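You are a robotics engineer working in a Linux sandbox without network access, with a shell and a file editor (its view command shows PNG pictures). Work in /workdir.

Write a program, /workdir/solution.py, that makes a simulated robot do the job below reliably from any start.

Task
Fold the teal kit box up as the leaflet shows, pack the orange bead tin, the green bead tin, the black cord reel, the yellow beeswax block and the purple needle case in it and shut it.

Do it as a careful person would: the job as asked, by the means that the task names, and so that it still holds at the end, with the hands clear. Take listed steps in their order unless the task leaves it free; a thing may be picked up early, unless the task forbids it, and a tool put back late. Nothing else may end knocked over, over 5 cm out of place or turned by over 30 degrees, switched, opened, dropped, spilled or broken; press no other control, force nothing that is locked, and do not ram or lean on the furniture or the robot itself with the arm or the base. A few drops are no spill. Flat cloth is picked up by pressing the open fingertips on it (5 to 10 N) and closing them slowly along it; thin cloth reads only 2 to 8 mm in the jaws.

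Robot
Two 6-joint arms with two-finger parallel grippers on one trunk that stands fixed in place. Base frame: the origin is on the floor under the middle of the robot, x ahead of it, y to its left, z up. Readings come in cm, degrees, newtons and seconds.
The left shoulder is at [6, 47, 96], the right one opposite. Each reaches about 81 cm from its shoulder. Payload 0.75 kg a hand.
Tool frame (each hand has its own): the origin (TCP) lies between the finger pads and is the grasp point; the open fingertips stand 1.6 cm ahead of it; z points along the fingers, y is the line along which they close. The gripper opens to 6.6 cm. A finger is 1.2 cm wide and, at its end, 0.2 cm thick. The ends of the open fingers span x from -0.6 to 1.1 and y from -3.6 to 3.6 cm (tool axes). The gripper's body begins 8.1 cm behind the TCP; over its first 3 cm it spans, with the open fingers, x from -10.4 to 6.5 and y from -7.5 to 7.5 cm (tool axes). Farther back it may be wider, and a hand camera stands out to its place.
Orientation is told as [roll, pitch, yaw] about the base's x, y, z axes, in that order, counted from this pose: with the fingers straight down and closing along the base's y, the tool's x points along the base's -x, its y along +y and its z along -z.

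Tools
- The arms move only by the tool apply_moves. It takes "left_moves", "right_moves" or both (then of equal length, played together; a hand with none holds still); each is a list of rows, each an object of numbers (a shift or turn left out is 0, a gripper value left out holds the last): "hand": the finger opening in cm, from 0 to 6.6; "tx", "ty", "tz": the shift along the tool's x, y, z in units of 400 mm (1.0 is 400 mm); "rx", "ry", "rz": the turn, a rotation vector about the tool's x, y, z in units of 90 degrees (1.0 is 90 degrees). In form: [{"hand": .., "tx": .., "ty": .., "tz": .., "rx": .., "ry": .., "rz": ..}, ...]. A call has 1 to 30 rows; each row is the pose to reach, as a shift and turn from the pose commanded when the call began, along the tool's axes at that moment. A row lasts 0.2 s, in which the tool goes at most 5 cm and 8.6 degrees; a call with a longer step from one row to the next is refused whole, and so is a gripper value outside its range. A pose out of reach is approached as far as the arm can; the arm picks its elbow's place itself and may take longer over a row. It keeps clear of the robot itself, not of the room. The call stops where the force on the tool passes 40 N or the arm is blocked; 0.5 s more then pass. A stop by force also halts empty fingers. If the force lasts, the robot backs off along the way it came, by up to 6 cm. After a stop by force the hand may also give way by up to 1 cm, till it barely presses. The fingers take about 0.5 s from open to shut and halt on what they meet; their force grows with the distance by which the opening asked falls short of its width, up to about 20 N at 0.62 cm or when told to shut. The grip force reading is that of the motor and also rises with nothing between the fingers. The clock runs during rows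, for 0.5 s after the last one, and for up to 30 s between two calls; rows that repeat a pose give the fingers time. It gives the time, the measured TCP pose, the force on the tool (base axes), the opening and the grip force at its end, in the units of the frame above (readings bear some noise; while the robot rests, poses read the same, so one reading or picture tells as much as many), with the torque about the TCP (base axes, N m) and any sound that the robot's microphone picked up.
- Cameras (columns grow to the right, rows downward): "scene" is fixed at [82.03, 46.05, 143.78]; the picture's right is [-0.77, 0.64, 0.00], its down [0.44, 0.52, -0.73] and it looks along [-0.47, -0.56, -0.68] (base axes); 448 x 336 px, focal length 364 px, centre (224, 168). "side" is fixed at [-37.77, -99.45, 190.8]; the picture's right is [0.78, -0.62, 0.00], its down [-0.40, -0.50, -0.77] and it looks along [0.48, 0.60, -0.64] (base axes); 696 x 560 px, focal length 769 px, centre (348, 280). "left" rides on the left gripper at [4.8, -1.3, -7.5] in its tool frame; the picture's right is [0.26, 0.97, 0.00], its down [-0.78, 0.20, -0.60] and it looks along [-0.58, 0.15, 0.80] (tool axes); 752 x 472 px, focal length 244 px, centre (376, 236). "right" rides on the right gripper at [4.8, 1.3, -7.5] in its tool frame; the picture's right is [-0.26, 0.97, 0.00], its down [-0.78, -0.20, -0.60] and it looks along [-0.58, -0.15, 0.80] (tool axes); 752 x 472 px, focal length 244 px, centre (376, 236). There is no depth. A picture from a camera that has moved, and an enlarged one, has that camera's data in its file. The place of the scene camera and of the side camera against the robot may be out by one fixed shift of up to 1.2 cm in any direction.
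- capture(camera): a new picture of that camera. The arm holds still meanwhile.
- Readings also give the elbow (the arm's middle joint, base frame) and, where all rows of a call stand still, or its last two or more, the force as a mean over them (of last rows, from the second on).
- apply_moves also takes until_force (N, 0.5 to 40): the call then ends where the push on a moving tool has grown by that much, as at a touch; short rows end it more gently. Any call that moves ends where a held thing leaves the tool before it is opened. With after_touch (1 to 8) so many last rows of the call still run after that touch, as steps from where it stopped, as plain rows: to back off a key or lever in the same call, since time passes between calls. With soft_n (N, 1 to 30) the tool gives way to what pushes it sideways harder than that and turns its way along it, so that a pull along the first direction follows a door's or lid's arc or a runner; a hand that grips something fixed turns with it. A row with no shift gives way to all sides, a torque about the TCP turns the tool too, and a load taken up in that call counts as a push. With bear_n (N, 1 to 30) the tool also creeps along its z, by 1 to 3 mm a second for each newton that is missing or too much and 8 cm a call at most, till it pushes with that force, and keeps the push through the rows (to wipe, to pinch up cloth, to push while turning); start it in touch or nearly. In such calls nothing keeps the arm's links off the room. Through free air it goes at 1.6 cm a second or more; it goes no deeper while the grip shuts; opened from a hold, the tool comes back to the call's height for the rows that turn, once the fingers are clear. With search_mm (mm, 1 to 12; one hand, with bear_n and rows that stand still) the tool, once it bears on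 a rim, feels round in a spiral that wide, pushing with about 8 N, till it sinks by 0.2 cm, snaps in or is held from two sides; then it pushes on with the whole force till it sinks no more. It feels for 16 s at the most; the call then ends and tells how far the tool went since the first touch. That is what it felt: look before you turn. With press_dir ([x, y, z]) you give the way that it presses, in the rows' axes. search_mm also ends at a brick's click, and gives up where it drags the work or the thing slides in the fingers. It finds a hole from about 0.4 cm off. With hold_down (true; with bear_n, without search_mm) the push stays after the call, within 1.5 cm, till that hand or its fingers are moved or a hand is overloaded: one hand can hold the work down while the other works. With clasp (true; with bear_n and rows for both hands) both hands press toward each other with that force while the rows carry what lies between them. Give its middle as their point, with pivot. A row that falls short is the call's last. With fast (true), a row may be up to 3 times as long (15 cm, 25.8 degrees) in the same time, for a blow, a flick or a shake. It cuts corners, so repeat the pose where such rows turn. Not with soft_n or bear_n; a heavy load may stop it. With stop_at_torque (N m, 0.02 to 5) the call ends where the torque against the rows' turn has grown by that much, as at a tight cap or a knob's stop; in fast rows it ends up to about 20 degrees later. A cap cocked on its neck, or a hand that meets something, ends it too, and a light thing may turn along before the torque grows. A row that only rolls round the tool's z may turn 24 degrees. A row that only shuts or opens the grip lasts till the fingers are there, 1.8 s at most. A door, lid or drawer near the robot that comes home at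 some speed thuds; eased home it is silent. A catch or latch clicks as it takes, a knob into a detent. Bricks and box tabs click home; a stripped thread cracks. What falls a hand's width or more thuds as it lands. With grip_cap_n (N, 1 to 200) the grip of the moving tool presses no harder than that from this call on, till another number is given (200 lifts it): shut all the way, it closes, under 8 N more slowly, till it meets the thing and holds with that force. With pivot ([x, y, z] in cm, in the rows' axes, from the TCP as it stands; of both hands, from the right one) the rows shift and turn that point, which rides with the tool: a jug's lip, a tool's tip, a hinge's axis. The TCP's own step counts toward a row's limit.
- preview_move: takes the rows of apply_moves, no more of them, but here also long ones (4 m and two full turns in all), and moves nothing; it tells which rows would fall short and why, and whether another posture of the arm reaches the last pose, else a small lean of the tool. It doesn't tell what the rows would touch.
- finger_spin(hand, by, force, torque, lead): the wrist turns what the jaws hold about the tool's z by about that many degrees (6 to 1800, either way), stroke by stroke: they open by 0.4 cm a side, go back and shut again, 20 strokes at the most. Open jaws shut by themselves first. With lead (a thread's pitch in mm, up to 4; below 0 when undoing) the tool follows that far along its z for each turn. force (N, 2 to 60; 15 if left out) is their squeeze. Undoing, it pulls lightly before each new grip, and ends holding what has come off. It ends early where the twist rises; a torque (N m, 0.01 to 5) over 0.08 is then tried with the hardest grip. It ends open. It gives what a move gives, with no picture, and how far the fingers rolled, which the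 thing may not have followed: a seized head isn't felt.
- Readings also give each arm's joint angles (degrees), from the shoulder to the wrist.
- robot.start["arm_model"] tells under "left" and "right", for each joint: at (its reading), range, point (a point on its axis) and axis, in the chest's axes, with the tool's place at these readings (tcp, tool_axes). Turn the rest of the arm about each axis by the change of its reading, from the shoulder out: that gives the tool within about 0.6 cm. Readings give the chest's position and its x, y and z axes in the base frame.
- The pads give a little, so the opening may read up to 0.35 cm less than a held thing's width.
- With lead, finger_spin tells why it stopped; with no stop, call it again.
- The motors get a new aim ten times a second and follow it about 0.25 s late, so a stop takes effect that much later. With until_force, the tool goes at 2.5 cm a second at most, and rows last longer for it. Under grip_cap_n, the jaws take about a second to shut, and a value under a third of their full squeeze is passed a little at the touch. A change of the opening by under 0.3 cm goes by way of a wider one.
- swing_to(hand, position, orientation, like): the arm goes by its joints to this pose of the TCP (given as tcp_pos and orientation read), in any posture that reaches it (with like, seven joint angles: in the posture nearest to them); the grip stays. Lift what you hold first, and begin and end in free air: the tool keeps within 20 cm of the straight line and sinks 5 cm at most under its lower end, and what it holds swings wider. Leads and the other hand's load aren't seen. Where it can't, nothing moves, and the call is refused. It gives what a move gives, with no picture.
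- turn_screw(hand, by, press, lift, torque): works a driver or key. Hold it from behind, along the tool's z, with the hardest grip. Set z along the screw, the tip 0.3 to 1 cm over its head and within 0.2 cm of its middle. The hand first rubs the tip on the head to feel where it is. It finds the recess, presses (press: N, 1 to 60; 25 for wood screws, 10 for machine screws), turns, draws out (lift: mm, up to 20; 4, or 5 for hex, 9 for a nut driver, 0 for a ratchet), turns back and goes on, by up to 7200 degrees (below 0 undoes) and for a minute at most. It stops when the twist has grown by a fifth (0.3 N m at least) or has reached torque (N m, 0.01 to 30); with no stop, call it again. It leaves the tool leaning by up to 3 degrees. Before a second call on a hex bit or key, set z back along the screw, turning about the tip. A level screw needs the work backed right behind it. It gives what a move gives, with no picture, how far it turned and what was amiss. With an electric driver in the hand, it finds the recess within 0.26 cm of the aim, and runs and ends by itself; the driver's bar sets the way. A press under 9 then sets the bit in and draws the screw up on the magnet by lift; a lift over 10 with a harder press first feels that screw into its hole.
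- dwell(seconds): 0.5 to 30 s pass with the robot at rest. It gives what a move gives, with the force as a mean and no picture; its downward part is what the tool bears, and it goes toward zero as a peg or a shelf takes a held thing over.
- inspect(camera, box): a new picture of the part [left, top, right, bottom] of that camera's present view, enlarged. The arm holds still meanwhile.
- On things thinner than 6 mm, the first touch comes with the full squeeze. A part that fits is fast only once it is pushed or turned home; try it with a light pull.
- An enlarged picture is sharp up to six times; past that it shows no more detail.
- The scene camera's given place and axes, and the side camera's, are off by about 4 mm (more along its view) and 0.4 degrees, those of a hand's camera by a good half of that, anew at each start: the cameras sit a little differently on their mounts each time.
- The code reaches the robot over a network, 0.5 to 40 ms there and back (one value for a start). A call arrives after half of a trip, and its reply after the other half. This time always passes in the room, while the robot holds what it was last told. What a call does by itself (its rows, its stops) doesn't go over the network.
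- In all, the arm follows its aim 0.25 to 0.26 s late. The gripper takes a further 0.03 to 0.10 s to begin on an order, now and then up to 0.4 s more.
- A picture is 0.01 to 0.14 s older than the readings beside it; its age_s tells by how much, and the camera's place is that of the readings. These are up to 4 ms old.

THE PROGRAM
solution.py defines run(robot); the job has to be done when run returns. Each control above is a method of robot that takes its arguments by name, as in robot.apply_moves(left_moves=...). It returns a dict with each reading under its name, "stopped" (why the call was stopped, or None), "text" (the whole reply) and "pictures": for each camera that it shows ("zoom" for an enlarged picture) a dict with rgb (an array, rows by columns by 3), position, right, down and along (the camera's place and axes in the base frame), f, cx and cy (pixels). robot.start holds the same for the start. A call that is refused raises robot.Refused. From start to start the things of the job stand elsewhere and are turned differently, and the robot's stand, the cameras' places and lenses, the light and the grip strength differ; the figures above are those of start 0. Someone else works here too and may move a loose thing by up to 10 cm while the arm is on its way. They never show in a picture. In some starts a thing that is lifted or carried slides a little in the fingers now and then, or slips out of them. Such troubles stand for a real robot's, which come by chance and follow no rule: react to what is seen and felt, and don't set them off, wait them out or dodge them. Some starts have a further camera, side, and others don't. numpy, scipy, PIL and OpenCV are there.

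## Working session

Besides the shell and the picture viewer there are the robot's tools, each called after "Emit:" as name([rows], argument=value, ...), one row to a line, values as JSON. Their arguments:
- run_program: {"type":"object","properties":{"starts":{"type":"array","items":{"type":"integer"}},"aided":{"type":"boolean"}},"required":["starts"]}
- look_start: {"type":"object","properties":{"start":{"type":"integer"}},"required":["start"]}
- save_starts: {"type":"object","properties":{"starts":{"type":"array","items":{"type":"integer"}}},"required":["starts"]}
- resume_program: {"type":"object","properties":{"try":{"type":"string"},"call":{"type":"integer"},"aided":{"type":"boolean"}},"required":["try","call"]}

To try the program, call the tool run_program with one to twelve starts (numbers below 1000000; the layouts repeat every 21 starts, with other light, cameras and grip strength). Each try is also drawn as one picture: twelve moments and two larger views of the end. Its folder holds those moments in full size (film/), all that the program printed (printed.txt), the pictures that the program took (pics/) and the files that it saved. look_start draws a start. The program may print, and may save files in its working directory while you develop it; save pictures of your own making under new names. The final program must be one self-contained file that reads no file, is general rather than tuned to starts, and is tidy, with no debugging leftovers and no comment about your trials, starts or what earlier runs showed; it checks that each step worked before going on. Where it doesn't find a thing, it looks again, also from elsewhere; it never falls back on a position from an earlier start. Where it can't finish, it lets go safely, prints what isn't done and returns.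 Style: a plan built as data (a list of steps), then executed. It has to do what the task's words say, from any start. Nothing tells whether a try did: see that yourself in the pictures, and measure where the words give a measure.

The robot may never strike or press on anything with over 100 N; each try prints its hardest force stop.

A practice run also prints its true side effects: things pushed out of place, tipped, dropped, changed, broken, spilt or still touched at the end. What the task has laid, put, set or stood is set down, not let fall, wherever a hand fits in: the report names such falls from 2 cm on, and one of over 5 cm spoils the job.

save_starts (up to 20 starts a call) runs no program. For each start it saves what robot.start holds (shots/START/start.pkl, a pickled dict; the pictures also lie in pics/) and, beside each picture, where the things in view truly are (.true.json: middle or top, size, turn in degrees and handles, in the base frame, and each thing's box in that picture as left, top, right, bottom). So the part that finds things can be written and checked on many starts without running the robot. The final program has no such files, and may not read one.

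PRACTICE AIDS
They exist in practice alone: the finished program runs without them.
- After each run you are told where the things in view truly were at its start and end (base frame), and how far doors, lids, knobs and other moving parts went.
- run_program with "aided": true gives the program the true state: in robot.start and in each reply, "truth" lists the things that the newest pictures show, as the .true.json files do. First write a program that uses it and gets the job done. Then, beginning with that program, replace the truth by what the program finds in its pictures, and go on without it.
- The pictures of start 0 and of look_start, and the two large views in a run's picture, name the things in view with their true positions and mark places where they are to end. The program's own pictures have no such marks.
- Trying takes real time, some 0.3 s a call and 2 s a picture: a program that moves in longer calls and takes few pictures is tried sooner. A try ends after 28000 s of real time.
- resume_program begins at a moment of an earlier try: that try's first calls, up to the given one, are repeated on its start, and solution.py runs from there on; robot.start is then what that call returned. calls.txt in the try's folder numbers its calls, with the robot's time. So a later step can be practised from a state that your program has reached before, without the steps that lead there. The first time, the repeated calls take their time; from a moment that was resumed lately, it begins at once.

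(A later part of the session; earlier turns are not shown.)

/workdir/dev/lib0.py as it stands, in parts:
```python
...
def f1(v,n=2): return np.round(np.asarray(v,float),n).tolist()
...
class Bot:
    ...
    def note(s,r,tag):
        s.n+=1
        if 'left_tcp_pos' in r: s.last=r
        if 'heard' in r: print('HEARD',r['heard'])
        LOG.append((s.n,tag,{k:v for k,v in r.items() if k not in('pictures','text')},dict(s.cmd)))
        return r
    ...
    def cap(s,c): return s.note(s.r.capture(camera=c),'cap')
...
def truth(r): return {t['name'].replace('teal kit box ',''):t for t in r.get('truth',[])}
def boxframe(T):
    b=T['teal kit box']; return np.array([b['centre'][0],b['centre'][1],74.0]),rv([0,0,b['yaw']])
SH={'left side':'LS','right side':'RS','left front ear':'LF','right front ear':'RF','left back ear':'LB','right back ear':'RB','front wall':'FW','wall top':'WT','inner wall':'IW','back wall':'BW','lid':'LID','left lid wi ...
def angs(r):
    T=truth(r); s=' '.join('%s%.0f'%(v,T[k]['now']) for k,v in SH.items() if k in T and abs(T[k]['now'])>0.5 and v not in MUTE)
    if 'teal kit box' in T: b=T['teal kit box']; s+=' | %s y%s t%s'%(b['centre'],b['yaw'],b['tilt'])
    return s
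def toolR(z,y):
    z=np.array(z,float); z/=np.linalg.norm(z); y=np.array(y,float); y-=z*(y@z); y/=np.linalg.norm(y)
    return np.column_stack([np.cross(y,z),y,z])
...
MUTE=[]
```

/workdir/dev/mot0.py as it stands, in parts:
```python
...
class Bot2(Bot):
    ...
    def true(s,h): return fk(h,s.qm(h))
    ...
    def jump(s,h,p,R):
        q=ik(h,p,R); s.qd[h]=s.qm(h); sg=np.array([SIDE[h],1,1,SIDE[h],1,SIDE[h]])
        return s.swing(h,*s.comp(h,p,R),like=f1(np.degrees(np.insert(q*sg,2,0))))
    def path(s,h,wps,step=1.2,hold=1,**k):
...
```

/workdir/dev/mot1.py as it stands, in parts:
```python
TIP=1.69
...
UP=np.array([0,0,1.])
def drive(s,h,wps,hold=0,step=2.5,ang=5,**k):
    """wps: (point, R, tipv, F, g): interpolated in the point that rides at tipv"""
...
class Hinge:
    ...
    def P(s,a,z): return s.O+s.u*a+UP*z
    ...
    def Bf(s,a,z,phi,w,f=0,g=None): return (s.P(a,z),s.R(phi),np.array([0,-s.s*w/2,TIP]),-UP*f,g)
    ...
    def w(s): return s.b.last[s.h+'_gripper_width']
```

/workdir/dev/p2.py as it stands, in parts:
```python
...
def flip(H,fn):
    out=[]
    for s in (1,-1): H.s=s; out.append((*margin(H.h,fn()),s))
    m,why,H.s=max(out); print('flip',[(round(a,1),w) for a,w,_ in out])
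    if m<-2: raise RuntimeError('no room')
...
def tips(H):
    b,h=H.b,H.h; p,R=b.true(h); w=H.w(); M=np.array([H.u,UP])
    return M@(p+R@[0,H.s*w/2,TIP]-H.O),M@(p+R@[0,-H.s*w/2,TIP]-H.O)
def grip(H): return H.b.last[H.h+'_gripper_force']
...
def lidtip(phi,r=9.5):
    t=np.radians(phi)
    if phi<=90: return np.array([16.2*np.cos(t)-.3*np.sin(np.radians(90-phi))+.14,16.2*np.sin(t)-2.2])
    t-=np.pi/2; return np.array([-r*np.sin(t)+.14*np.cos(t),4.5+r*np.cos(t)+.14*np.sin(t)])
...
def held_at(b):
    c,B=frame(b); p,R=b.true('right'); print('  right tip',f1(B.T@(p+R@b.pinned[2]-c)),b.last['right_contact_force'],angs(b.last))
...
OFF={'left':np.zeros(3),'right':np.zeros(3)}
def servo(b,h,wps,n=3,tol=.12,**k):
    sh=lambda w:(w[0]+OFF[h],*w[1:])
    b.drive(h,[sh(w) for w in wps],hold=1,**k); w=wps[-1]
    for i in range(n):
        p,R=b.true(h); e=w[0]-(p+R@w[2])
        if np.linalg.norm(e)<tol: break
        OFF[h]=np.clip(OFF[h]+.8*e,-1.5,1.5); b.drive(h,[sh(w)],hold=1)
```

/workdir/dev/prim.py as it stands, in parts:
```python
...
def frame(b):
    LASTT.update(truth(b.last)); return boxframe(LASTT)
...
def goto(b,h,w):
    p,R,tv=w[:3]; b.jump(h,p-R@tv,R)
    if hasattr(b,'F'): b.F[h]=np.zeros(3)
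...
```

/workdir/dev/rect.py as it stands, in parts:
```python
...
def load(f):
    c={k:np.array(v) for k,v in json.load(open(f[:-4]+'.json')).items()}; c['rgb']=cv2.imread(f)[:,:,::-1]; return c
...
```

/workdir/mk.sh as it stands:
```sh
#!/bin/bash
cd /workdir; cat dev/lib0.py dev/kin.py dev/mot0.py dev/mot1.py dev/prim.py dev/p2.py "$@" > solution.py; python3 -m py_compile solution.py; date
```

```bash
cd /workdir && cat > dev/e51.py <<'EOF'
MUTE[:]='LS RS LF RF FW WT IW LB RB LW RW'.split()
def main(b,h):
    c,B=frame(b); lean=54; Zr=np.array([-.6,0,TIP]); z=B@[0,np.sin(np.radians(lean)),-np.cos(np.radians(lean))]
    R=max((toolR(z,B@[s,0,0]) for s in(1,-1)),key=lambda R:R[2,0]); P=c+B@[5.8,-6.3,4.45]
    goto(b,'right',(P-z*3+UP*3,R,Zr)); servo(b,'right',[(P+UP*.8,R,Zr,None,3.5)],n=4,tol=.08); b.drive('right',[(P+OFF['right'],R,Zr,-UP*12,3.5)],hold=2); b.pinned=(P,R,Zr,z); held_at(b)
    c,B=frame(b); H=Hinge(b,h,c+B@[-3,6.4,0],B@[0,1,0]); Z=np.array([0,0,TIP]); S=2.2
    d=lambda a:np.array([np.cos(np.radians(a)),np.sin(np.radians(a))]); FL=50
    def flap(phi,th,s,g=None): return (H.P(*(np.array([0,.14])+16.15*d(phi)+s*d(th))),H.R(th-90),Z,None,g)
    def push(phi,dx=0,dz=0):
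        t=np.radians(phi); x,zz=lidtip(phi,11.8-S) if phi>90 else (16.25*np.cos(t)-.1,16.2*np.sin(t)-np.interp(phi,[35,75],[4.,S]))
        return H.Bf(x+dx,max(.6,zz)+dz,np.interp(phi,[100,130],[0,-24]),6.4,g=6.4)
    def ridge(lam,fl,s=S,sb=S,back=0):
        K=np.array([back,4.5])+11.8*d(90+lam)
        Bp=K-sb*d(90+lam)+.14*d(lam); A=K+s*d(90+lam+fl)+.14*d(lam+fl); v=Bp-A; w=np.linalg.norm(v)
        return (H.P(*(A+Bp)/2),H.R(np.degrees(np.arctan2(v[1],v[0]))),Z,None,w)
    def st(tag):
        b.cap('side'); A,Bt=tips(H); print(tag,f1(A+[6.4,0],1),f1(Bt+[6.4,0],1),f1((B.T@b.last[h+'_contact_force']),0),H.w(),grip(H),angs(b.last))
    flip(H,lambda:[flap(25,78,8),flap(60,110,1.5),flap(90,138,1.5)]+[push(p) for p in range(40,140,20)])
    goto(b,h,flap(25,78,9)); b.drive(h,[flap(25,78,6,4),flap(25,78,1.3,4)],hold=1); b.drive(h,[flap(25,78,1.3,0)],hold=2)
    b.drive(h,[flap(p,np.interp(p,[25,92],[78,138]),1.5) for p in np.linspace(25,92,16)],hold=1)
    b.drive(h,[flap(p,np.interp(p,[25,92],[78,138]),1.5) for p in np.linspace(92,48,10)]+[flap(48,99,1.5,4),flap(48,99,1.5,4),flap(48,99,7,4)]); st('free')
    b.drive(h,[push(34,dx=3,dz=12),push(34,dx=2)])
    b.drive(h,[push(p) for p in range(34,131,4)],hold=1); st(130)
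    for k in((44,FL),(47,70),(49,90),(51,106,2.1,2.2,.2),(60,108,2.1,2.5,.4),(68,106,2.1,3,.4),(74,104,2.,3.3,.4),(79,98,1.4,3.6,.4)):
        servo(b,h,[ridge(*k)],n=1,tol=.2); st('%d/%d'%k[:2])
    x,zz=tips(H)[1]; w=H.w()+.8
    b.drive(h,[H.Bf(x,zz,5,w,1,w),H.Bf(x,zz-.3,-8,w,1,w)],hold=1); st('opened')
    b.drive(h,[H.Bf(x,5.,-8,w,4),H.Bf(x,4.5,-8,w,9)],hold=2); st('press'); b.note(b.r.dwell(seconds=8),'dwell')
    b.drive(h,[H.Bf(x,4.6,-8,w),H.Bf(x,5.6,-8,w)],hold=2); st('up1'); b.drive(h,[H.Bf(x,17,-5,w)],hold=1); st('up')
    b.drive('right',[(P+UP*2,R,Zr,None,3.5),(P+UP*3-z*5,R,Zr,None,3.5)]); b.note(b.r.dwell(seconds=10),'dwell'); st('later'); b.cap(h)
EOF
./mk.sh dev/e51.py
```

```text
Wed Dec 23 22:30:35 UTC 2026
```

Emit:
resume_program(try="064_start9", call=653, aided=true)

```text
start 9: the program crashed; ended at 1273 s after 50 calls; force stops 1, the hardest at 47 N; side effects: kit box flap is still touched; picture: runs/073_start9/film.png
truly, at the start (base frame, cm): teal kit box middle [37.9, 7.4, 74.1], turned -82.0 degrees; orange bead tin middle [39.0, -19.6, 75.0], turned 92.0 degrees; teal kit box inside top [38.1, 7.4, 74.3], turned -82.0 degrees; green bead tin middle [28.4, -14.0, 75.0], turned 93.0 degrees; black cord reel middle [47.0, -20.6, 75.1], turned -157.0 degrees; yellow beeswax block middle [52.5, -11.2, 74.9], turned -32.0 degrees; purple needle case middle [38.1, -11.8, 74.8], turned -72.0 degrees; teal kit box front wall middle [29.4, 6.2, 74.1], turned to -0.0 degrees (shut 90.0, open 0.0); teal kit box wall top middle [27.0, 5.8, 74.1], turned to -0.0 degrees (shut 90.0, open 0.0); teal kit box right side middle [39.4, -3.4, 74.1], turned to 0.0 degrees (shut 90.0, open 0.0); teal kit box inner wall middle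 [24.5, 5.5, 74.1], turned to 0.0 degrees (shut 90.0, open 0.0); teal kit box right front ear middle [30.7, -4.5, 74.1], turned to -0.0 degrees (shut 90.0, open 0.0); teal kit box back wall middle [46.4, 8.5, 74.1], turned to -0.0 degrees (shut 90.0, open 0.0); teal kit box left side middle [36.4, 18.1, 74.1], turned to 0.0 degrees (shut 90.0, open 0.0); teal kit box left front ear middle [27.7, 16.8, 74.1], turned to -0.0 degrees (shut 90.0, open 0.0); teal kit box right back ear middle [47.8, -2.2, 74.1], turned to 0.0 degrees (shut 90.0, open 0.0)
truly, at the end (base frame, cm): teal kit box middle [40.5, 11.2, 74.1], turned -40.0 degrees; orange bead tin middle [39.0, -19.6, 75.0], turned 92.0 degrees; teal kit box inside top [40.6, 11.4, 74.3], turned -40.0 degrees; green bead tin middle [28.4, -14.0, 75.0], turned 93.0 degrees; black cord reel middle [47.0, -20.6, 75.1], turned -157.0 degrees; yellow beeswax block middle [52.5, -11.2, 74.9], turned -32.0 degrees; purple needle case middle [37.1, -14.1, 74.8], turned -39.0 degrees; teal kit box wall top middle [36.6, 6.5, 78.4], turned to 94.0 degrees (shut 90.0, open 0.0); teal kit box lid flap middle [37.1, 7.1, 80.5], turned to 78.3 degrees (shut 90.0, open 0.0); teal kit box front wall middle [36.3, 6.3, 76.3], turned to 89.3 degrees (shut 90.0, open 0.0); teal kit box inner wall middle [36.8, 6.8, 76.3], turned to 85.1 degrees (shut 90.0, open 0.0); teal kit box right lid wing middle [46.8, 6.5, 78.8], turned to 101.9 degrees (shut 90.0, open 0.0); teal kit box right side middle [47.1, 5.7, 76.3], turned to 89.7 degrees (shut 90.0, open 0.0); teal kit box lid middle [41.2, 12.1, 80.2], turned to 77.5 degrees (shut 90.0, open 0.0); teal kit box left front ear middle [32.0, 10.3, 76.3], turned to 89.5 degrees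 (shut 90.0, open 0.0); teal kit box right back ear middle [49.1, 12.0, 76.3], turned to 89.2 degrees (shut 90.0, open 0.0)
truly, parts that move: teal kit box front wall turns from 90 (shut) to 0 (open) degrees: -0 at the start, -0 to 90.6 on the way, 89.3 at the end; teal kit box wall top turns from 90 (shut) to 0 (open) degrees: -0 at the start, -0 to 95.2 on the way, 94 at the end; teal kit box right side turns from 90 (shut) to 0 (open) degrees: 0 at the start, 0 to 89.8 on the way, 89.7 at the end; teal kit box inner wall turns from 90 (shut) to 0 (open) degrees: 0 at the start, 0 to 85.1 on the way, 85.1 at the end; teal kit box right front ear turns from 90 (shut) to 0 (open) degrees: -0 at the start, -0 to -0 on the way, -0 at the end; teal kit box back wall turns from 90 (shut) to 0 (open) degrees: -0 at the start, -0 to 28.4 on the way, 28.4 at the end; teal kit box left side turns from 90 (shut) to 0 (open) degrees: 0 at the start, 0 to 89.8 on the way, 89.8 at the end; teal kit box left front ear turns from 90 (shut) to 0 (open) degrees: -0 at the start, -0 to 90.9 on the way, 89.5 at the end
 FL50 | [40.1, 11.3, 74.2] y-40.0 t0
130 [-5.1, 14.6] [0.7, 12.0] [1.0, 1.0, 4.0] 6.39 0.4 LID37 FL53 | [40.1, 11.3, 74.3] y-40.0 t1
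44/50 [-3.8, 13.0] [-0.0, 11.5] [1.0, 1.0, 4.0] 4.11 0.1 LID43 FL53 | [40.1, 11.3, 74.2] y-40.0 t0
47/70 [-4.3, 11.7] [-0.5, 11.2] [-4.0, 1.0, 2.0] 3.81 0.3 LID47 FL66 | [40.1, 11.3, 74.2] y-40.0 t0
49/90 [-4.2, 10.6] [-0.9, 10.9] [11.0, -4.0, 0.0] 3.33 1.2 LID50 FL81 | [40.1, 11.3, 74.1] y-40.0 t0
51/106 [-3.7, 10.1] [-0.9, 10.7] [-7.0, 1.0, 3.0] 2.82 0.4 LID57 FL90 | [40.1, 11.3, 74.1] y-40.0 t0
60/108 [-4.1, 8.4] [-1.2, 9.3] [-7.0, 2.0, 3.0] 2.97 1.3 LID68 FL93 | [40.1, 11.3, 74.1] y-40.0 t0
68/106 [-4.6, 6.6] [-1.4, 7.7] [8.0, -4.0, -0.0] 3.42 1.1 LID75 FL95 | [40.1, 11.3, 74.1] y-40.0 t0
74/104 [-4.8, 5.7] [-1.4, 6.9] [-8.0, 1.0, 2.0] 3.6 1.0 LID79 FL93 | [40.1, 11.3, 74.2] y-40.0 t0
79/98 [-5.0, 6.1] [-1.1, 7.0] [-1.0, -3.0, 22.0] 3.96 1.7 LID78 FL86 | [40.1, 11.3, 74.1] y-40.0 t0
opened [-5.7, 7.6] [-1.0, 6.9] [7.0, -1.0, 1.0] 4.77 0.3 LID78 FL80 | [40.1, 11.3, 74.1] y-40.0 t0
STOPPED stopped in row 4 (left hand): the force on the tool passed its limit at 47 N (the readings are from after the stop); the commanded pose is now the measured one
press [-5.7, 7.6] [-1.0, 6.9] [1.0, 0.0, 3.0] 4.74 0.1 LID79 FL79 | [40.2, 11.3, 74.1] y-40.0 t0
up1 [-5.9, 7.8] [-1.2, 7.1] [-0.0, 2.0, -2.0] 4.77 0.1 LID78 FL79 | [40.4, 11.1, 74.1] y-40.0 t0
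up [-5.7, 18.5] [-1.0, 18.0] [1.0, 1.0, -4.0] 4.77 0.1 LID78 FL78 | [40.5, 11.2, 74.1] y-40.0 t0
Traceback (most recent call last):
  File "solution.py", line 346, in run
    try: main(b,'left')
         ~~~~^^^^^^^^^^
  File "solution.py", line 615, in main
    b.drive('right',[(P+UP*2,R,Zr,None,3.5),(P+UP*3-z*5,R,Zr,None,3.5)]); b.note(b.r.dwell(seconds=10),'dwell'); st('later'); b.cap(h)
    ~~~~~~~^^^^^^^^^^^^^^^^^^^^^^^^^^^^^^^^^^^^^^^^^^^^^^^^^^^^^^^^^^^^^
  File "solution.py", line 161, in drive
    r=s.play(h,ps+[ps[-1]]*hold,**k)
  File "solution.py", line 35, in play
    r=s.r.apply_moves(**{h+'_moves':s.rows(h,ps)},**k)
Refused: row 2 steps farther than a row can; nothing moved
```

```bash
cd /workdir && head -4 runs/073_start9/printed.txt; cat > dev/lidlog.py <<'EOF'
import sys,pickle; sys.path.insert(0,'/workdir')
exec(open('/workdir/dev/lib0.py').read())
L=pickle.load(open(sys.argv[1]+'/log.pkl','rb')); seen=None
for n,tag,r,cmd in L:
    if tag!='cap': continue
    T=truth(r)
    if 'teal kit box' not in T: continue
    c,B=boxframe(T); o=[]
    for k in('back wall','lid','lid flap','wall top','right back ear','left back ear'):
        if k in T: t=T[k]; o.append('%s %.1f %s t%s'%(SH[k],t['now'],f1((B.T@(np.array(t['centre'])-c))[1:],1),t.get('tilt')))
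    print(n,*o)
print(T['lid'])
EOF
python3 dev/lidlog.py runs/073_start9 | tail -16
```

```text
  right tip [5.74, -6.5, 4.14] [-3.4, -7.2, 20.1] BW25 | [39.9, 11.1, 74.1] y-40.0 t0
flip [(-50, 'wrap'), (np.float64(6.1), 'mat')]
free [14.2, 18.9] [18.2, 19.6] [1.0, 0.0, -4.0] 3.99 0.1 LID1 FL50 | [40.1, 11.3, 74.2] y-40.0 t0
130 [-5.1, 14.6] [0.7, 12.0] [1.0, 1.0, 4.0] 6.39 0.4 LID37 FL53 | [40.1, 11.3, 74.3] y-40.0 t1
3 BW 24.8 [8.4, 1.1] tNone WT 95.2 [-6.1, 4.4] tNone RB 85.2 [6.3, 2.3] tNone LB 84.4 [6.2, 2.3] tNone
16 LID 0.7 [14.5, 6.4] tNone FL 50.4 [19.3, 11.6] tNone WT 94.0 [-6.1, 4.4] tNone RB 85.3 [6.2, 2.4] tNone
19 LID 37.3 [2.5, 9.3] tNone FL 52.6 [-2.8, 13.8] tNone WT 93.9 [-6.1, 4.4] tNone
21 LID 43.0 [2.3, 8.8] tNone FL 52.6 [-3.5, 12.8] tNone WT 93.9 [-6.1, 4.4] tNone
23 LID 46.9 [2.0, 8.5] tNone FL 66.1 [-4.0, 11.8] tNone WT 93.9 [-6.1, 4.4] tNone
26 LID 49.8 [1.8, 8.2] tNone FL 80.9 [-4.0, 10.9] tNone WT 93.9 [-6.1, 4.4] tNone
29 LID 56.8 [1.8, 8.0] tNone FL 89.5 [-3.9, 10.1] tNone WT 93.9 [-6.1, 4.4] tNone
31 LID 67.6 [1.8, 7.3] tNone FL 92.9 [-4.1, 8.6] tNone WT 93.9 [-6.1, 4.4] tNone
34 LID 75.1 [1.3, 6.5] tNone FL 94.8 [-4.7, 6.9] tNone WT 93.9 [-6.1, 4.4] tNone
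37 LID 79.0 [1.1, 6.0] tNone FL 92.6 [-5.0, 5.9] tNone WT 93.9 [-6.1, 4.4] tNone
40 LID 78.4 [1.1, 6.1] tNone FL 85.9 [-5.1, 6.2] tNone WT 93.9 [-6.1, 4.4] tNone
42 LID 78.4 [1.1, 6.1] tNone FL 79.7 [-5.3, 6.2] tNone WT 93.9 [-6.1, 4.4] tNone
44 LID 78.6 [1.1, 6.1] tNone FL 78.9 [-5.4, 6.2] tNone WT 94.0 [-6.2, 4.4] tNone
47 LID 78.5 [1.1, 6.1] tNone FL 78.6 [-5.3, 6.2] tNone WT 94.0 [-6.0, 4.4] tNone
49 LID 77.5 [1.1, 6.2] tNone FL 78.3 [-5.3, 6.5] tNone WT 94.0 [-6.1, 4.4] tNone RB 89.2 [6.1, 2.3] tNone
{'name': 'teal kit box lid', 'centre': [41.2, 12.1, 80.2], 'moves': 'turns', 'axis': [0.77, -0.64, 0.0], 'pivot': [44.8, 16.4, 78.4], 'now': 77.5, 'shut_open': [90.0, 0.0]}
```

```bash
cd /workdir && sed -n 686,694p runs/073_start9/calls.txt | tr '\n' ';'; cat > dev/e52.py <<'EOF'
MUTE[:]='LS RS LF RF FW WT IW LB RB RW LW'.split()
def main(b,h):
    c,B=frame(b); H=Hinge(b,h,c+B@[-3,0,0],B@[0,1,0],flip=True)
    def st(tag):
        b.cap('side'); A,Bt=tips(H); T=truth(b.last); print(tag,f1(A,1),f1(Bt,1),f1((B.T@b.last[h+'_contact_force']),0),H.w(),grip(H),f1((B.T@(np.array(T['lid']['centre'])-c))[1:],1),angs(b.last))
    st('start'); x,z=tips(H)[1]; w=H.w()
    for dx,dz,t in((-.4,-.3,19),(-.8,-.7,17),(-1.1,-1.2,10),(-1.4,-1.7,2),(-1.6,-2.1,-6)): servo(b,h,[H.Bf(x+dx,z+dz,t,w)],n=1,tol=.25); st('B')
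    x-=1.6; b.drive(h,[H.Bf(x+OFF[h]@H.u,4.5+OFF[h][2],-6,w,5)],hold=2); st('press')
    b.note(b.r.dwell(seconds=5),'dwell')
    servo(b,h,[H.Bf(x,5.8,-6,w)]); st('up1'); b.drive(h,[H.Bf(x,17,-5,w)],hold=1); st('up')
    p,R=b.true('right'); b.jump('right',p+UP*3-R[:,2]*3,R); b.note(b.r.dwell(seconds=10),'dwell'); st('later'); b.cap(h); b.cap('scene'); print(angs(b.last))
EOF
./mk.sh dev/e52.py
```

```text
686 1253.0 s apply_moves;687 1253.0 s capture;688 1254.6 s apply_moves;689 1255.6 s apply_moves;690 1255.6 s capture;691 1256.8 s apply_moves;692 1257.7 s apply_moves;693 1257.8 s capture;694 1259.5 s apply_moves;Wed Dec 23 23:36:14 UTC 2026
```

Emit:
resume_program(try="073_start9", call=690, aided=true)

```text
start 9: the program ran to its end; ended at 1291 s after 34 calls; force stops 2, the hardest at 50 N; side effects: none; picture: runs/074_start9/film.png
truly, at the start (base frame, cm): teal kit box middle [37.9, 7.4, 74.1], turned -82.0 degrees; orange bead tin middle [39.0, -19.6, 75.0], turned 92.0 degrees; teal kit box inside top [38.1, 7.4, 74.3], turned -82.0 degrees; green bead tin middle [28.4, -14.0, 75.0], turned 93.0 degrees; black cord reel middle [47.0, -20.6, 75.1], turned -157.0 degrees; yellow beeswax block middle [52.5, -11.2, 74.9], turned -32.0 degrees; purple needle case middle [38.1, -11.8, 74.8], turned -72.0 degrees; teal kit box front wall middle [29.4, 6.2, 74.1], turned to -0.0 degrees (shut 90.0, open 0.0); teal kit box wall top middle [27.0, 5.8, 74.1], turned to -0.0 degrees (shut 90.0, open 0.0); teal kit box right side middle [39.4, -3.4, 74.1], turned to 0.0 degrees (shut 90.0, open 0.0); teal kit box inner wall middle [24.5, 5.5, 74.1], turned to 0.0 degrees (shut 90.0, open 0.0); teal kit box right front ear middle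 [30.7, -4.5, 74.1], turned to -0.0 degrees (shut 90.0, open 0.0); teal kit box back wall middle [46.4, 8.5, 74.1], turned to -0.0 degrees (shut 90.0, open 0.0); teal kit box left side middle [36.4, 18.1, 74.1], turned to 0.0 degrees (shut 90.0, open 0.0); teal kit box left front ear middle [27.7, 16.8, 74.1], turned to -0.0 degrees (shut 90.0, open 0.0); teal kit box right back ear middle [47.8, -2.2, 74.1], turned to 0.0 degrees (shut 90.0, open 0.0)
truly, at the end (base frame, cm): teal kit box middle [39.0, 11.5, 74.1], turned -26.0 degrees; orange bead tin middle [39.0, -19.6, 75.0], turned 92.0 degrees; teal kit box inside top [39.0, 11.7, 74.3], turned -26.0 degrees; green bead tin middle [28.4, -14.0, 75.0], turned 93.0 degrees; black cord reel middle [47.0, -20.6, 75.1], turned -157.0 degrees; yellow beeswax block middle [52.5, -11.2, 74.9], turned -32.0 degrees; purple needle case middle [37.1, -14.1, 74.8], turned -39.0 degrees; teal kit box wall top middle [36.2, 6.0, 78.4], turned to 94.3 degrees (shut 90.0, open 0.0); teal kit box front wall middle [36.1, 5.7, 76.3], turned to 89.3 degrees (shut 90.0, open 0.0); teal kit box inner wall middle [36.4, 6.4, 76.3], turned to 84.7 degrees (shut 90.0, open 0.0); teal kit box lid flap middle [42.3, 18.2, 90.0], turned to 60.1 degrees (shut 90.0, open 0.0); teal kit box right side middle [46.7, 7.6, 76.3], turned to 89.7 degrees (shut 90.0, open 0.0); teal kit box left lid wing middle [34.9, 21.9, 83.5], turned to 87.4 degrees (shut 90.0, open 0.0); teal kit box lid middle [43.0, 19.7, 83.3], turned to 43.6 degrees (shut 90.0, open 0.0); teal kit box right lid wing middle [49.4, 14.8, 83.5], turned to 101.9 degrees (shut 90.0, open 0.0); teal kit box left side middle [31.2, 15.4, 76.3], turned to 89.7 degrees (shut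 90.0, open 0.0)
truly, parts that move: teal kit box front wall turns from 90 (shut) to 0 (open) degrees: -0 at the start, -0 to 90.6 on the way, 89.3 at the end; teal kit box wall top turns from 90 (shut) to 0 (open) degrees: -0 at the start, -0 to 95.2 on the way, 94.3 at the end; teal kit box right side turns from 90 (shut) to 0 (open) degrees: 0 at the start, 0 to 89.8 on the way, 89.7 at the end; teal kit box inner wall turns from 90 (shut) to 0 (open) degrees: 0 at the start, 0 to 85.1 on the way, 84.7 at the end; teal kit box right front ear turns from 90 (shut) to 0 (open) degrees: -0 at the start, -0 to -0 on the way, -0 at the end; teal kit box back wall turns from 90 (shut) to 0 (open) degrees: -0 at the start, -0 to 86 on the way, 86 at the end; teal kit box left side turns from 90 (shut) to 0 (open) degrees: 0 at the start, 0 to 89.8 on the way, 89.7 at the end; teal kit box left front ear turns from 90 (shut) to 0 (open) degrees: -0 at the start, -0 to 90.9 on the way, 89.5 at the end
start [-5.1, 5.7] [-1.7, 6.9] [-10.0, 1.0, 2.0] 3.6 0.6 [1.1, 6.0] LID79 FL93 | [40.1, 11.3, 74.2] y-40.0 t0
B [-5.5, 6.0] [-2.1, 7.2] [10.0, -3.0, 2.0] 3.63 1.2 [1.1, 6.1] LID78 FL80 | [40.1, 11.3, 74.1] y-40.0 t0
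B [-5.6, 6.1] [-2.1, 7.2] [4.0, 0.0, 18.0] 3.69 3.4 [1.1, 6.1] LID79 FL79 | [40.1, 11.3, 74.1] y-40.0 t0
B [-5.7, 6.5] [-2.1, 7.2] [4.0, 4.0, 15.0] 3.69 3.0 [1.1, 6.1] LID78 FL79 | [40.1, 11.3, 74.1] y-40.0 t0
B [-5.8, 7.0] [-2.1, 7.1] [-21.0, 9.0, 32.0] 3.72 4.6 [1.1, 6.1] LID79 FL78 | [40.1, 11.3, 74.1] y-40.0 t0
STOPPED stopped in row 2 (left hand): the force on the tool passed its limit at 45 N (the readings are from after the stop); the commanded pose is now the measured one
B [-5.7, 7.5] [-2.1, 7.2] [5.0, -0.0, 5.0] 3.6 0.2 [1.1, 6.1] LID79 FL78 | [40.2, 11.3, 74.1] y-40.0 t0
STOPPED stopped in row 3 (left hand): the force on the tool passed its limit at 50 N (the readings are from after the stop); the commanded pose is now the measured one
press [-5.8, 7.6] [-2.2, 7.2] [5.0, -1.0, 3.0] 3.57 0.3 [1.1, 6.1] LID79 FL78 | [40.4, 11.1, 74.1] y-39.0 t0
up1 [-5.9, 7.5] [-2.2, 7.2] [-13.0, 11.0, 23.0] 3.72 4.4 [1.1, 6.1] LID78 FL78 | [40.4, 11.1, 74.1] y-39.0 t0
up [-6.9, 18.3] [-3.4, 18.0] [1.0, -1.0, -4.0] 3.6 0.0 [0.4, 6.2] BW86 LID77 FL76 | [39.0, 11.5, 74.1] y-27.0 t0
later [-6.9, 18.6] [-3.3, 18.3] [1.0, -1.0, -3.0] 3.6 0.0 [8.3, 9.3] LID44 FL60 | [39.0, 11.5, 74.1] y-26.0 t0
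LID44 FL60 | [39.0, 11.5, 74.1] y-26.0 t0
```

```bash
cd /workdir && sed -i 's/for dx,dz,t in((-.4,-.3,19),(-.8,-.7,17),(-1.1,-1.2,10),(-1.4,-1.7,2),(-1.6,-2.1,-6))/for dx,dz,t in((0,-.6,19),(-.1,-1.0,18),(-.4,-1.4,10),(-.7,-1.8,2),(-.9,-2.1,-6))/; s/x-=1.6/x-=.9/; s/st(.start.); x,z=tips(H)\[1\]; w=H.w()/x,z=-1.4,6.9; w=3.6/' dev/e52.py && ./mk.sh dev/e52.py
```

```text
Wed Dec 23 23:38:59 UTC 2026
```

Emit:
resume_program(try="073_start9", call=690, aided=true)

```text
start 9: the program ran to its end; ended at 1289 s after 31 calls; force stops 0; side effects: none; picture: runs/075_start9/film.png
truly, at the start (base frame, cm): teal kit box middle [37.9, 7.4, 74.1], turned -82.0 degrees; orange bead tin middle [39.0, -19.6, 75.0], turned 92.0 degrees; teal kit box inside top [38.1, 7.4, 74.3], turned -82.0 degrees; green bead tin middle [28.4, -14.0, 75.0], turned 93.0 degrees; black cord reel middle [47.0, -20.6, 75.1], turned -157.0 degrees; yellow beeswax block middle [52.5, -11.2, 74.9], turned -32.0 degrees; purple needle case middle [38.1, -11.8, 74.8], turned -72.0 degrees; teal kit box front wall middle [29.4, 6.2, 74.1], turned to -0.0 degrees (shut 90.0, open 0.0); teal kit box wall top middle [27.0, 5.8, 74.1], turned to -0.0 degrees (shut 90.0, open 0.0); teal kit box right side middle [39.4, -3.4, 74.1], turned to 0.0 degrees (shut 90.0, open 0.0); teal kit box inner wall middle [24.5, 5.5, 74.1], turned to 0.0 degrees (shut 90.0, open 0.0); teal kit box right front ear middle [30.7, -4.5, 74.1], turned to -0.0 degrees (shut 90.0, open 0.0); teal kit box back wall middle [46.4, 8.5, 74.1], turned to -0.0 degrees (shut 90.0, open 0.0); teal kit box left side middle [36.4, 18.1, 74.1], turned to 0.0 degrees (shut 90.0, open 0.0); teal kit box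 left front ear middle [27.7, 16.8, 74.1], turned to -0.0 degrees (shut 90.0, open 0.0); teal kit box right back ear middle [47.8, -2.2, 74.1], turned to 0.0 degrees (shut 90.0, open 0.0)
truly, at the end (base frame, cm): teal kit box middle [40.2, 11.3, 74.1], turned -40.0 degrees; orange bead tin middle [39.0, -19.6, 75.0], turned 92.0 degrees; teal kit box inside top [40.3, 11.4, 74.3], turned -40.0 degrees; green bead tin middle [28.0, -14.6, 75.0], turned 93.0 degrees; black cord reel middle [47.0, -20.6, 75.1], turned -157.0 degrees; yellow beeswax block middle [52.5, -11.2, 74.9], turned -32.0 degrees; purple needle case middle [37.1, -14.1, 74.8], turned -39.0 degrees; teal kit box wall top middle [36.2, 6.6, 78.4], turned to 94.5 degrees (shut 90.0, open 0.0); teal kit box front wall middle [36.0, 6.4, 76.3], turned to 89.4 degrees (shut 90.0, open 0.0); teal kit box inner wall middle [36.5, 6.9, 76.3], turned to 85.0 degrees (shut 90.0, open 0.0); teal kit box lid flap middle [36.8, 7.2, 76.1], turned to 83.1 degrees (shut 90.0, open 0.0); teal kit box right side middle [46.8, 5.7, 76.3], turned to 89.8 degrees (shut 90.0, open 0.0); teal kit box right lid wing middle [46.5, 6.6, 76.6], turned to 101.4 degrees (shut 90.0, open 0.0); teal kit box lid middle [40.6, 11.8, 78.1], turned to 95.8 degrees (shut 90.0, open 0.0); teal kit box right back ear middle [48.9, 11.9, 76.3], turned to 89.3 degrees (shut 90.0, open 0.0); teal kit box left lid wing middle [34.2, 17.0, 76.5], turned to 87.5 degrees (shut 90.0, open 0.0)
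truly, parts that move: teal kit box front wall turns from 90 (shut) to 0 (open) degrees: -0 at the start, -0 to 89.4 on the way, 89.4 at the end; teal kit box wall top turns from 90 (shut) to 0 (open) degrees: -0 at the start, -0 to 94.6 on the way, 94.5 at the end; teal kit box right side turns from 90 (shut) to 0 (open) degrees: 0 at the start, 0 to 89.8 on the way, 89.8 at the end; teal kit box inner wall turns from 90 (shut) to 0 (open) degrees: 0 at the start, 0 to 85.1 on the way, 85 at the end; teal kit box right front ear turns from 90 (shut) to 0 (open) degrees: -0 at the start, -0 to -0 on the way, -0 at the end; teal kit box back wall turns from 90 (shut) to 0 (open) degrees: -0 at the start, -0 to 87.3 on the way, 87.3 at the end; teal kit box left side turns from 90 (shut) to 0 (open) degrees: 0 at the start, 0 to 89.8 on the way, 89.8 at the end; teal kit box left front ear turns from 90 (shut) to 0 (open) degrees: -0 at the start, -0 to 89.5 on the way, 89.5 at the end
B [-5.2, 5.4] [-1.7, 6.6] [10.0, -6.0, 0.0] 3.63 1.3 [1.0, 5.8] LID81 FL92 | [40.1, 11.3, 74.1] y-40.0 t0
B [-5.1, 5.1] [-1.7, 6.2] [9.0, -5.0, -3.0] 3.63 1.3 [0.9, 5.5] LID84 FL94 | [40.1, 11.3, 74.1] y-40.0 t0
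B [-5.2, 5.2] [-1.6, 5.8] [2.0, -1.0, 5.0] 3.6 0.7 [0.9, 5.3] LID86 FL91 | [40.1, 11.3, 74.1] y-40.0 t0
B [-5.3, 5.0] [-1.7, 5.1] [-3.0, 3.0, 0.0] 3.6 0.3 [0.8, 4.8] LID90 FL89 | [40.1, 11.3, 74.2] y-40.0 t0
B [-5.6, 5.2] [-2.0, 4.8] [2.0, 0.0, -1.0] 3.6 0.3 [0.8, 4.6] LID92 FL87 | [40.1, 11.3, 74.2] y-40.0 t0
press [-5.6, 4.5] [-2.1, 4.1] [-12.0, 3.0, 16.0] 3.57 0.1 [0.7, 4.2] LID96 FL83 | [40.1, 11.3, 74.2] y-40.0 t0
up1 [-5.9, 6.2] [-2.3, 5.8] [0.0, 1.0, -4.0] 3.6 0.1 [0.7, 4.2] LID96 FL83 | [40.2, 11.3, 74.2] y-40.0 t1
up [-5.7, 18.1] [-2.1, 17.7] [1.0, -1.0, -4.0] 3.6 0.1 [0.7, 4.2] BW87 LID96 FL83 | [40.2, 11.3, 74.2] y-40.0 t1
later [-5.7, 18.4] [-2.1, 18.0] [6.0, -1.0, -2.0] 3.6 0.0 [0.7, 4.1] LID96 FL83 | [40.2, 11.3, 74.1] y-40.0 t0
LID96 FL83 | [40.2, 11.3, 74.1] y-40.0 t0
```

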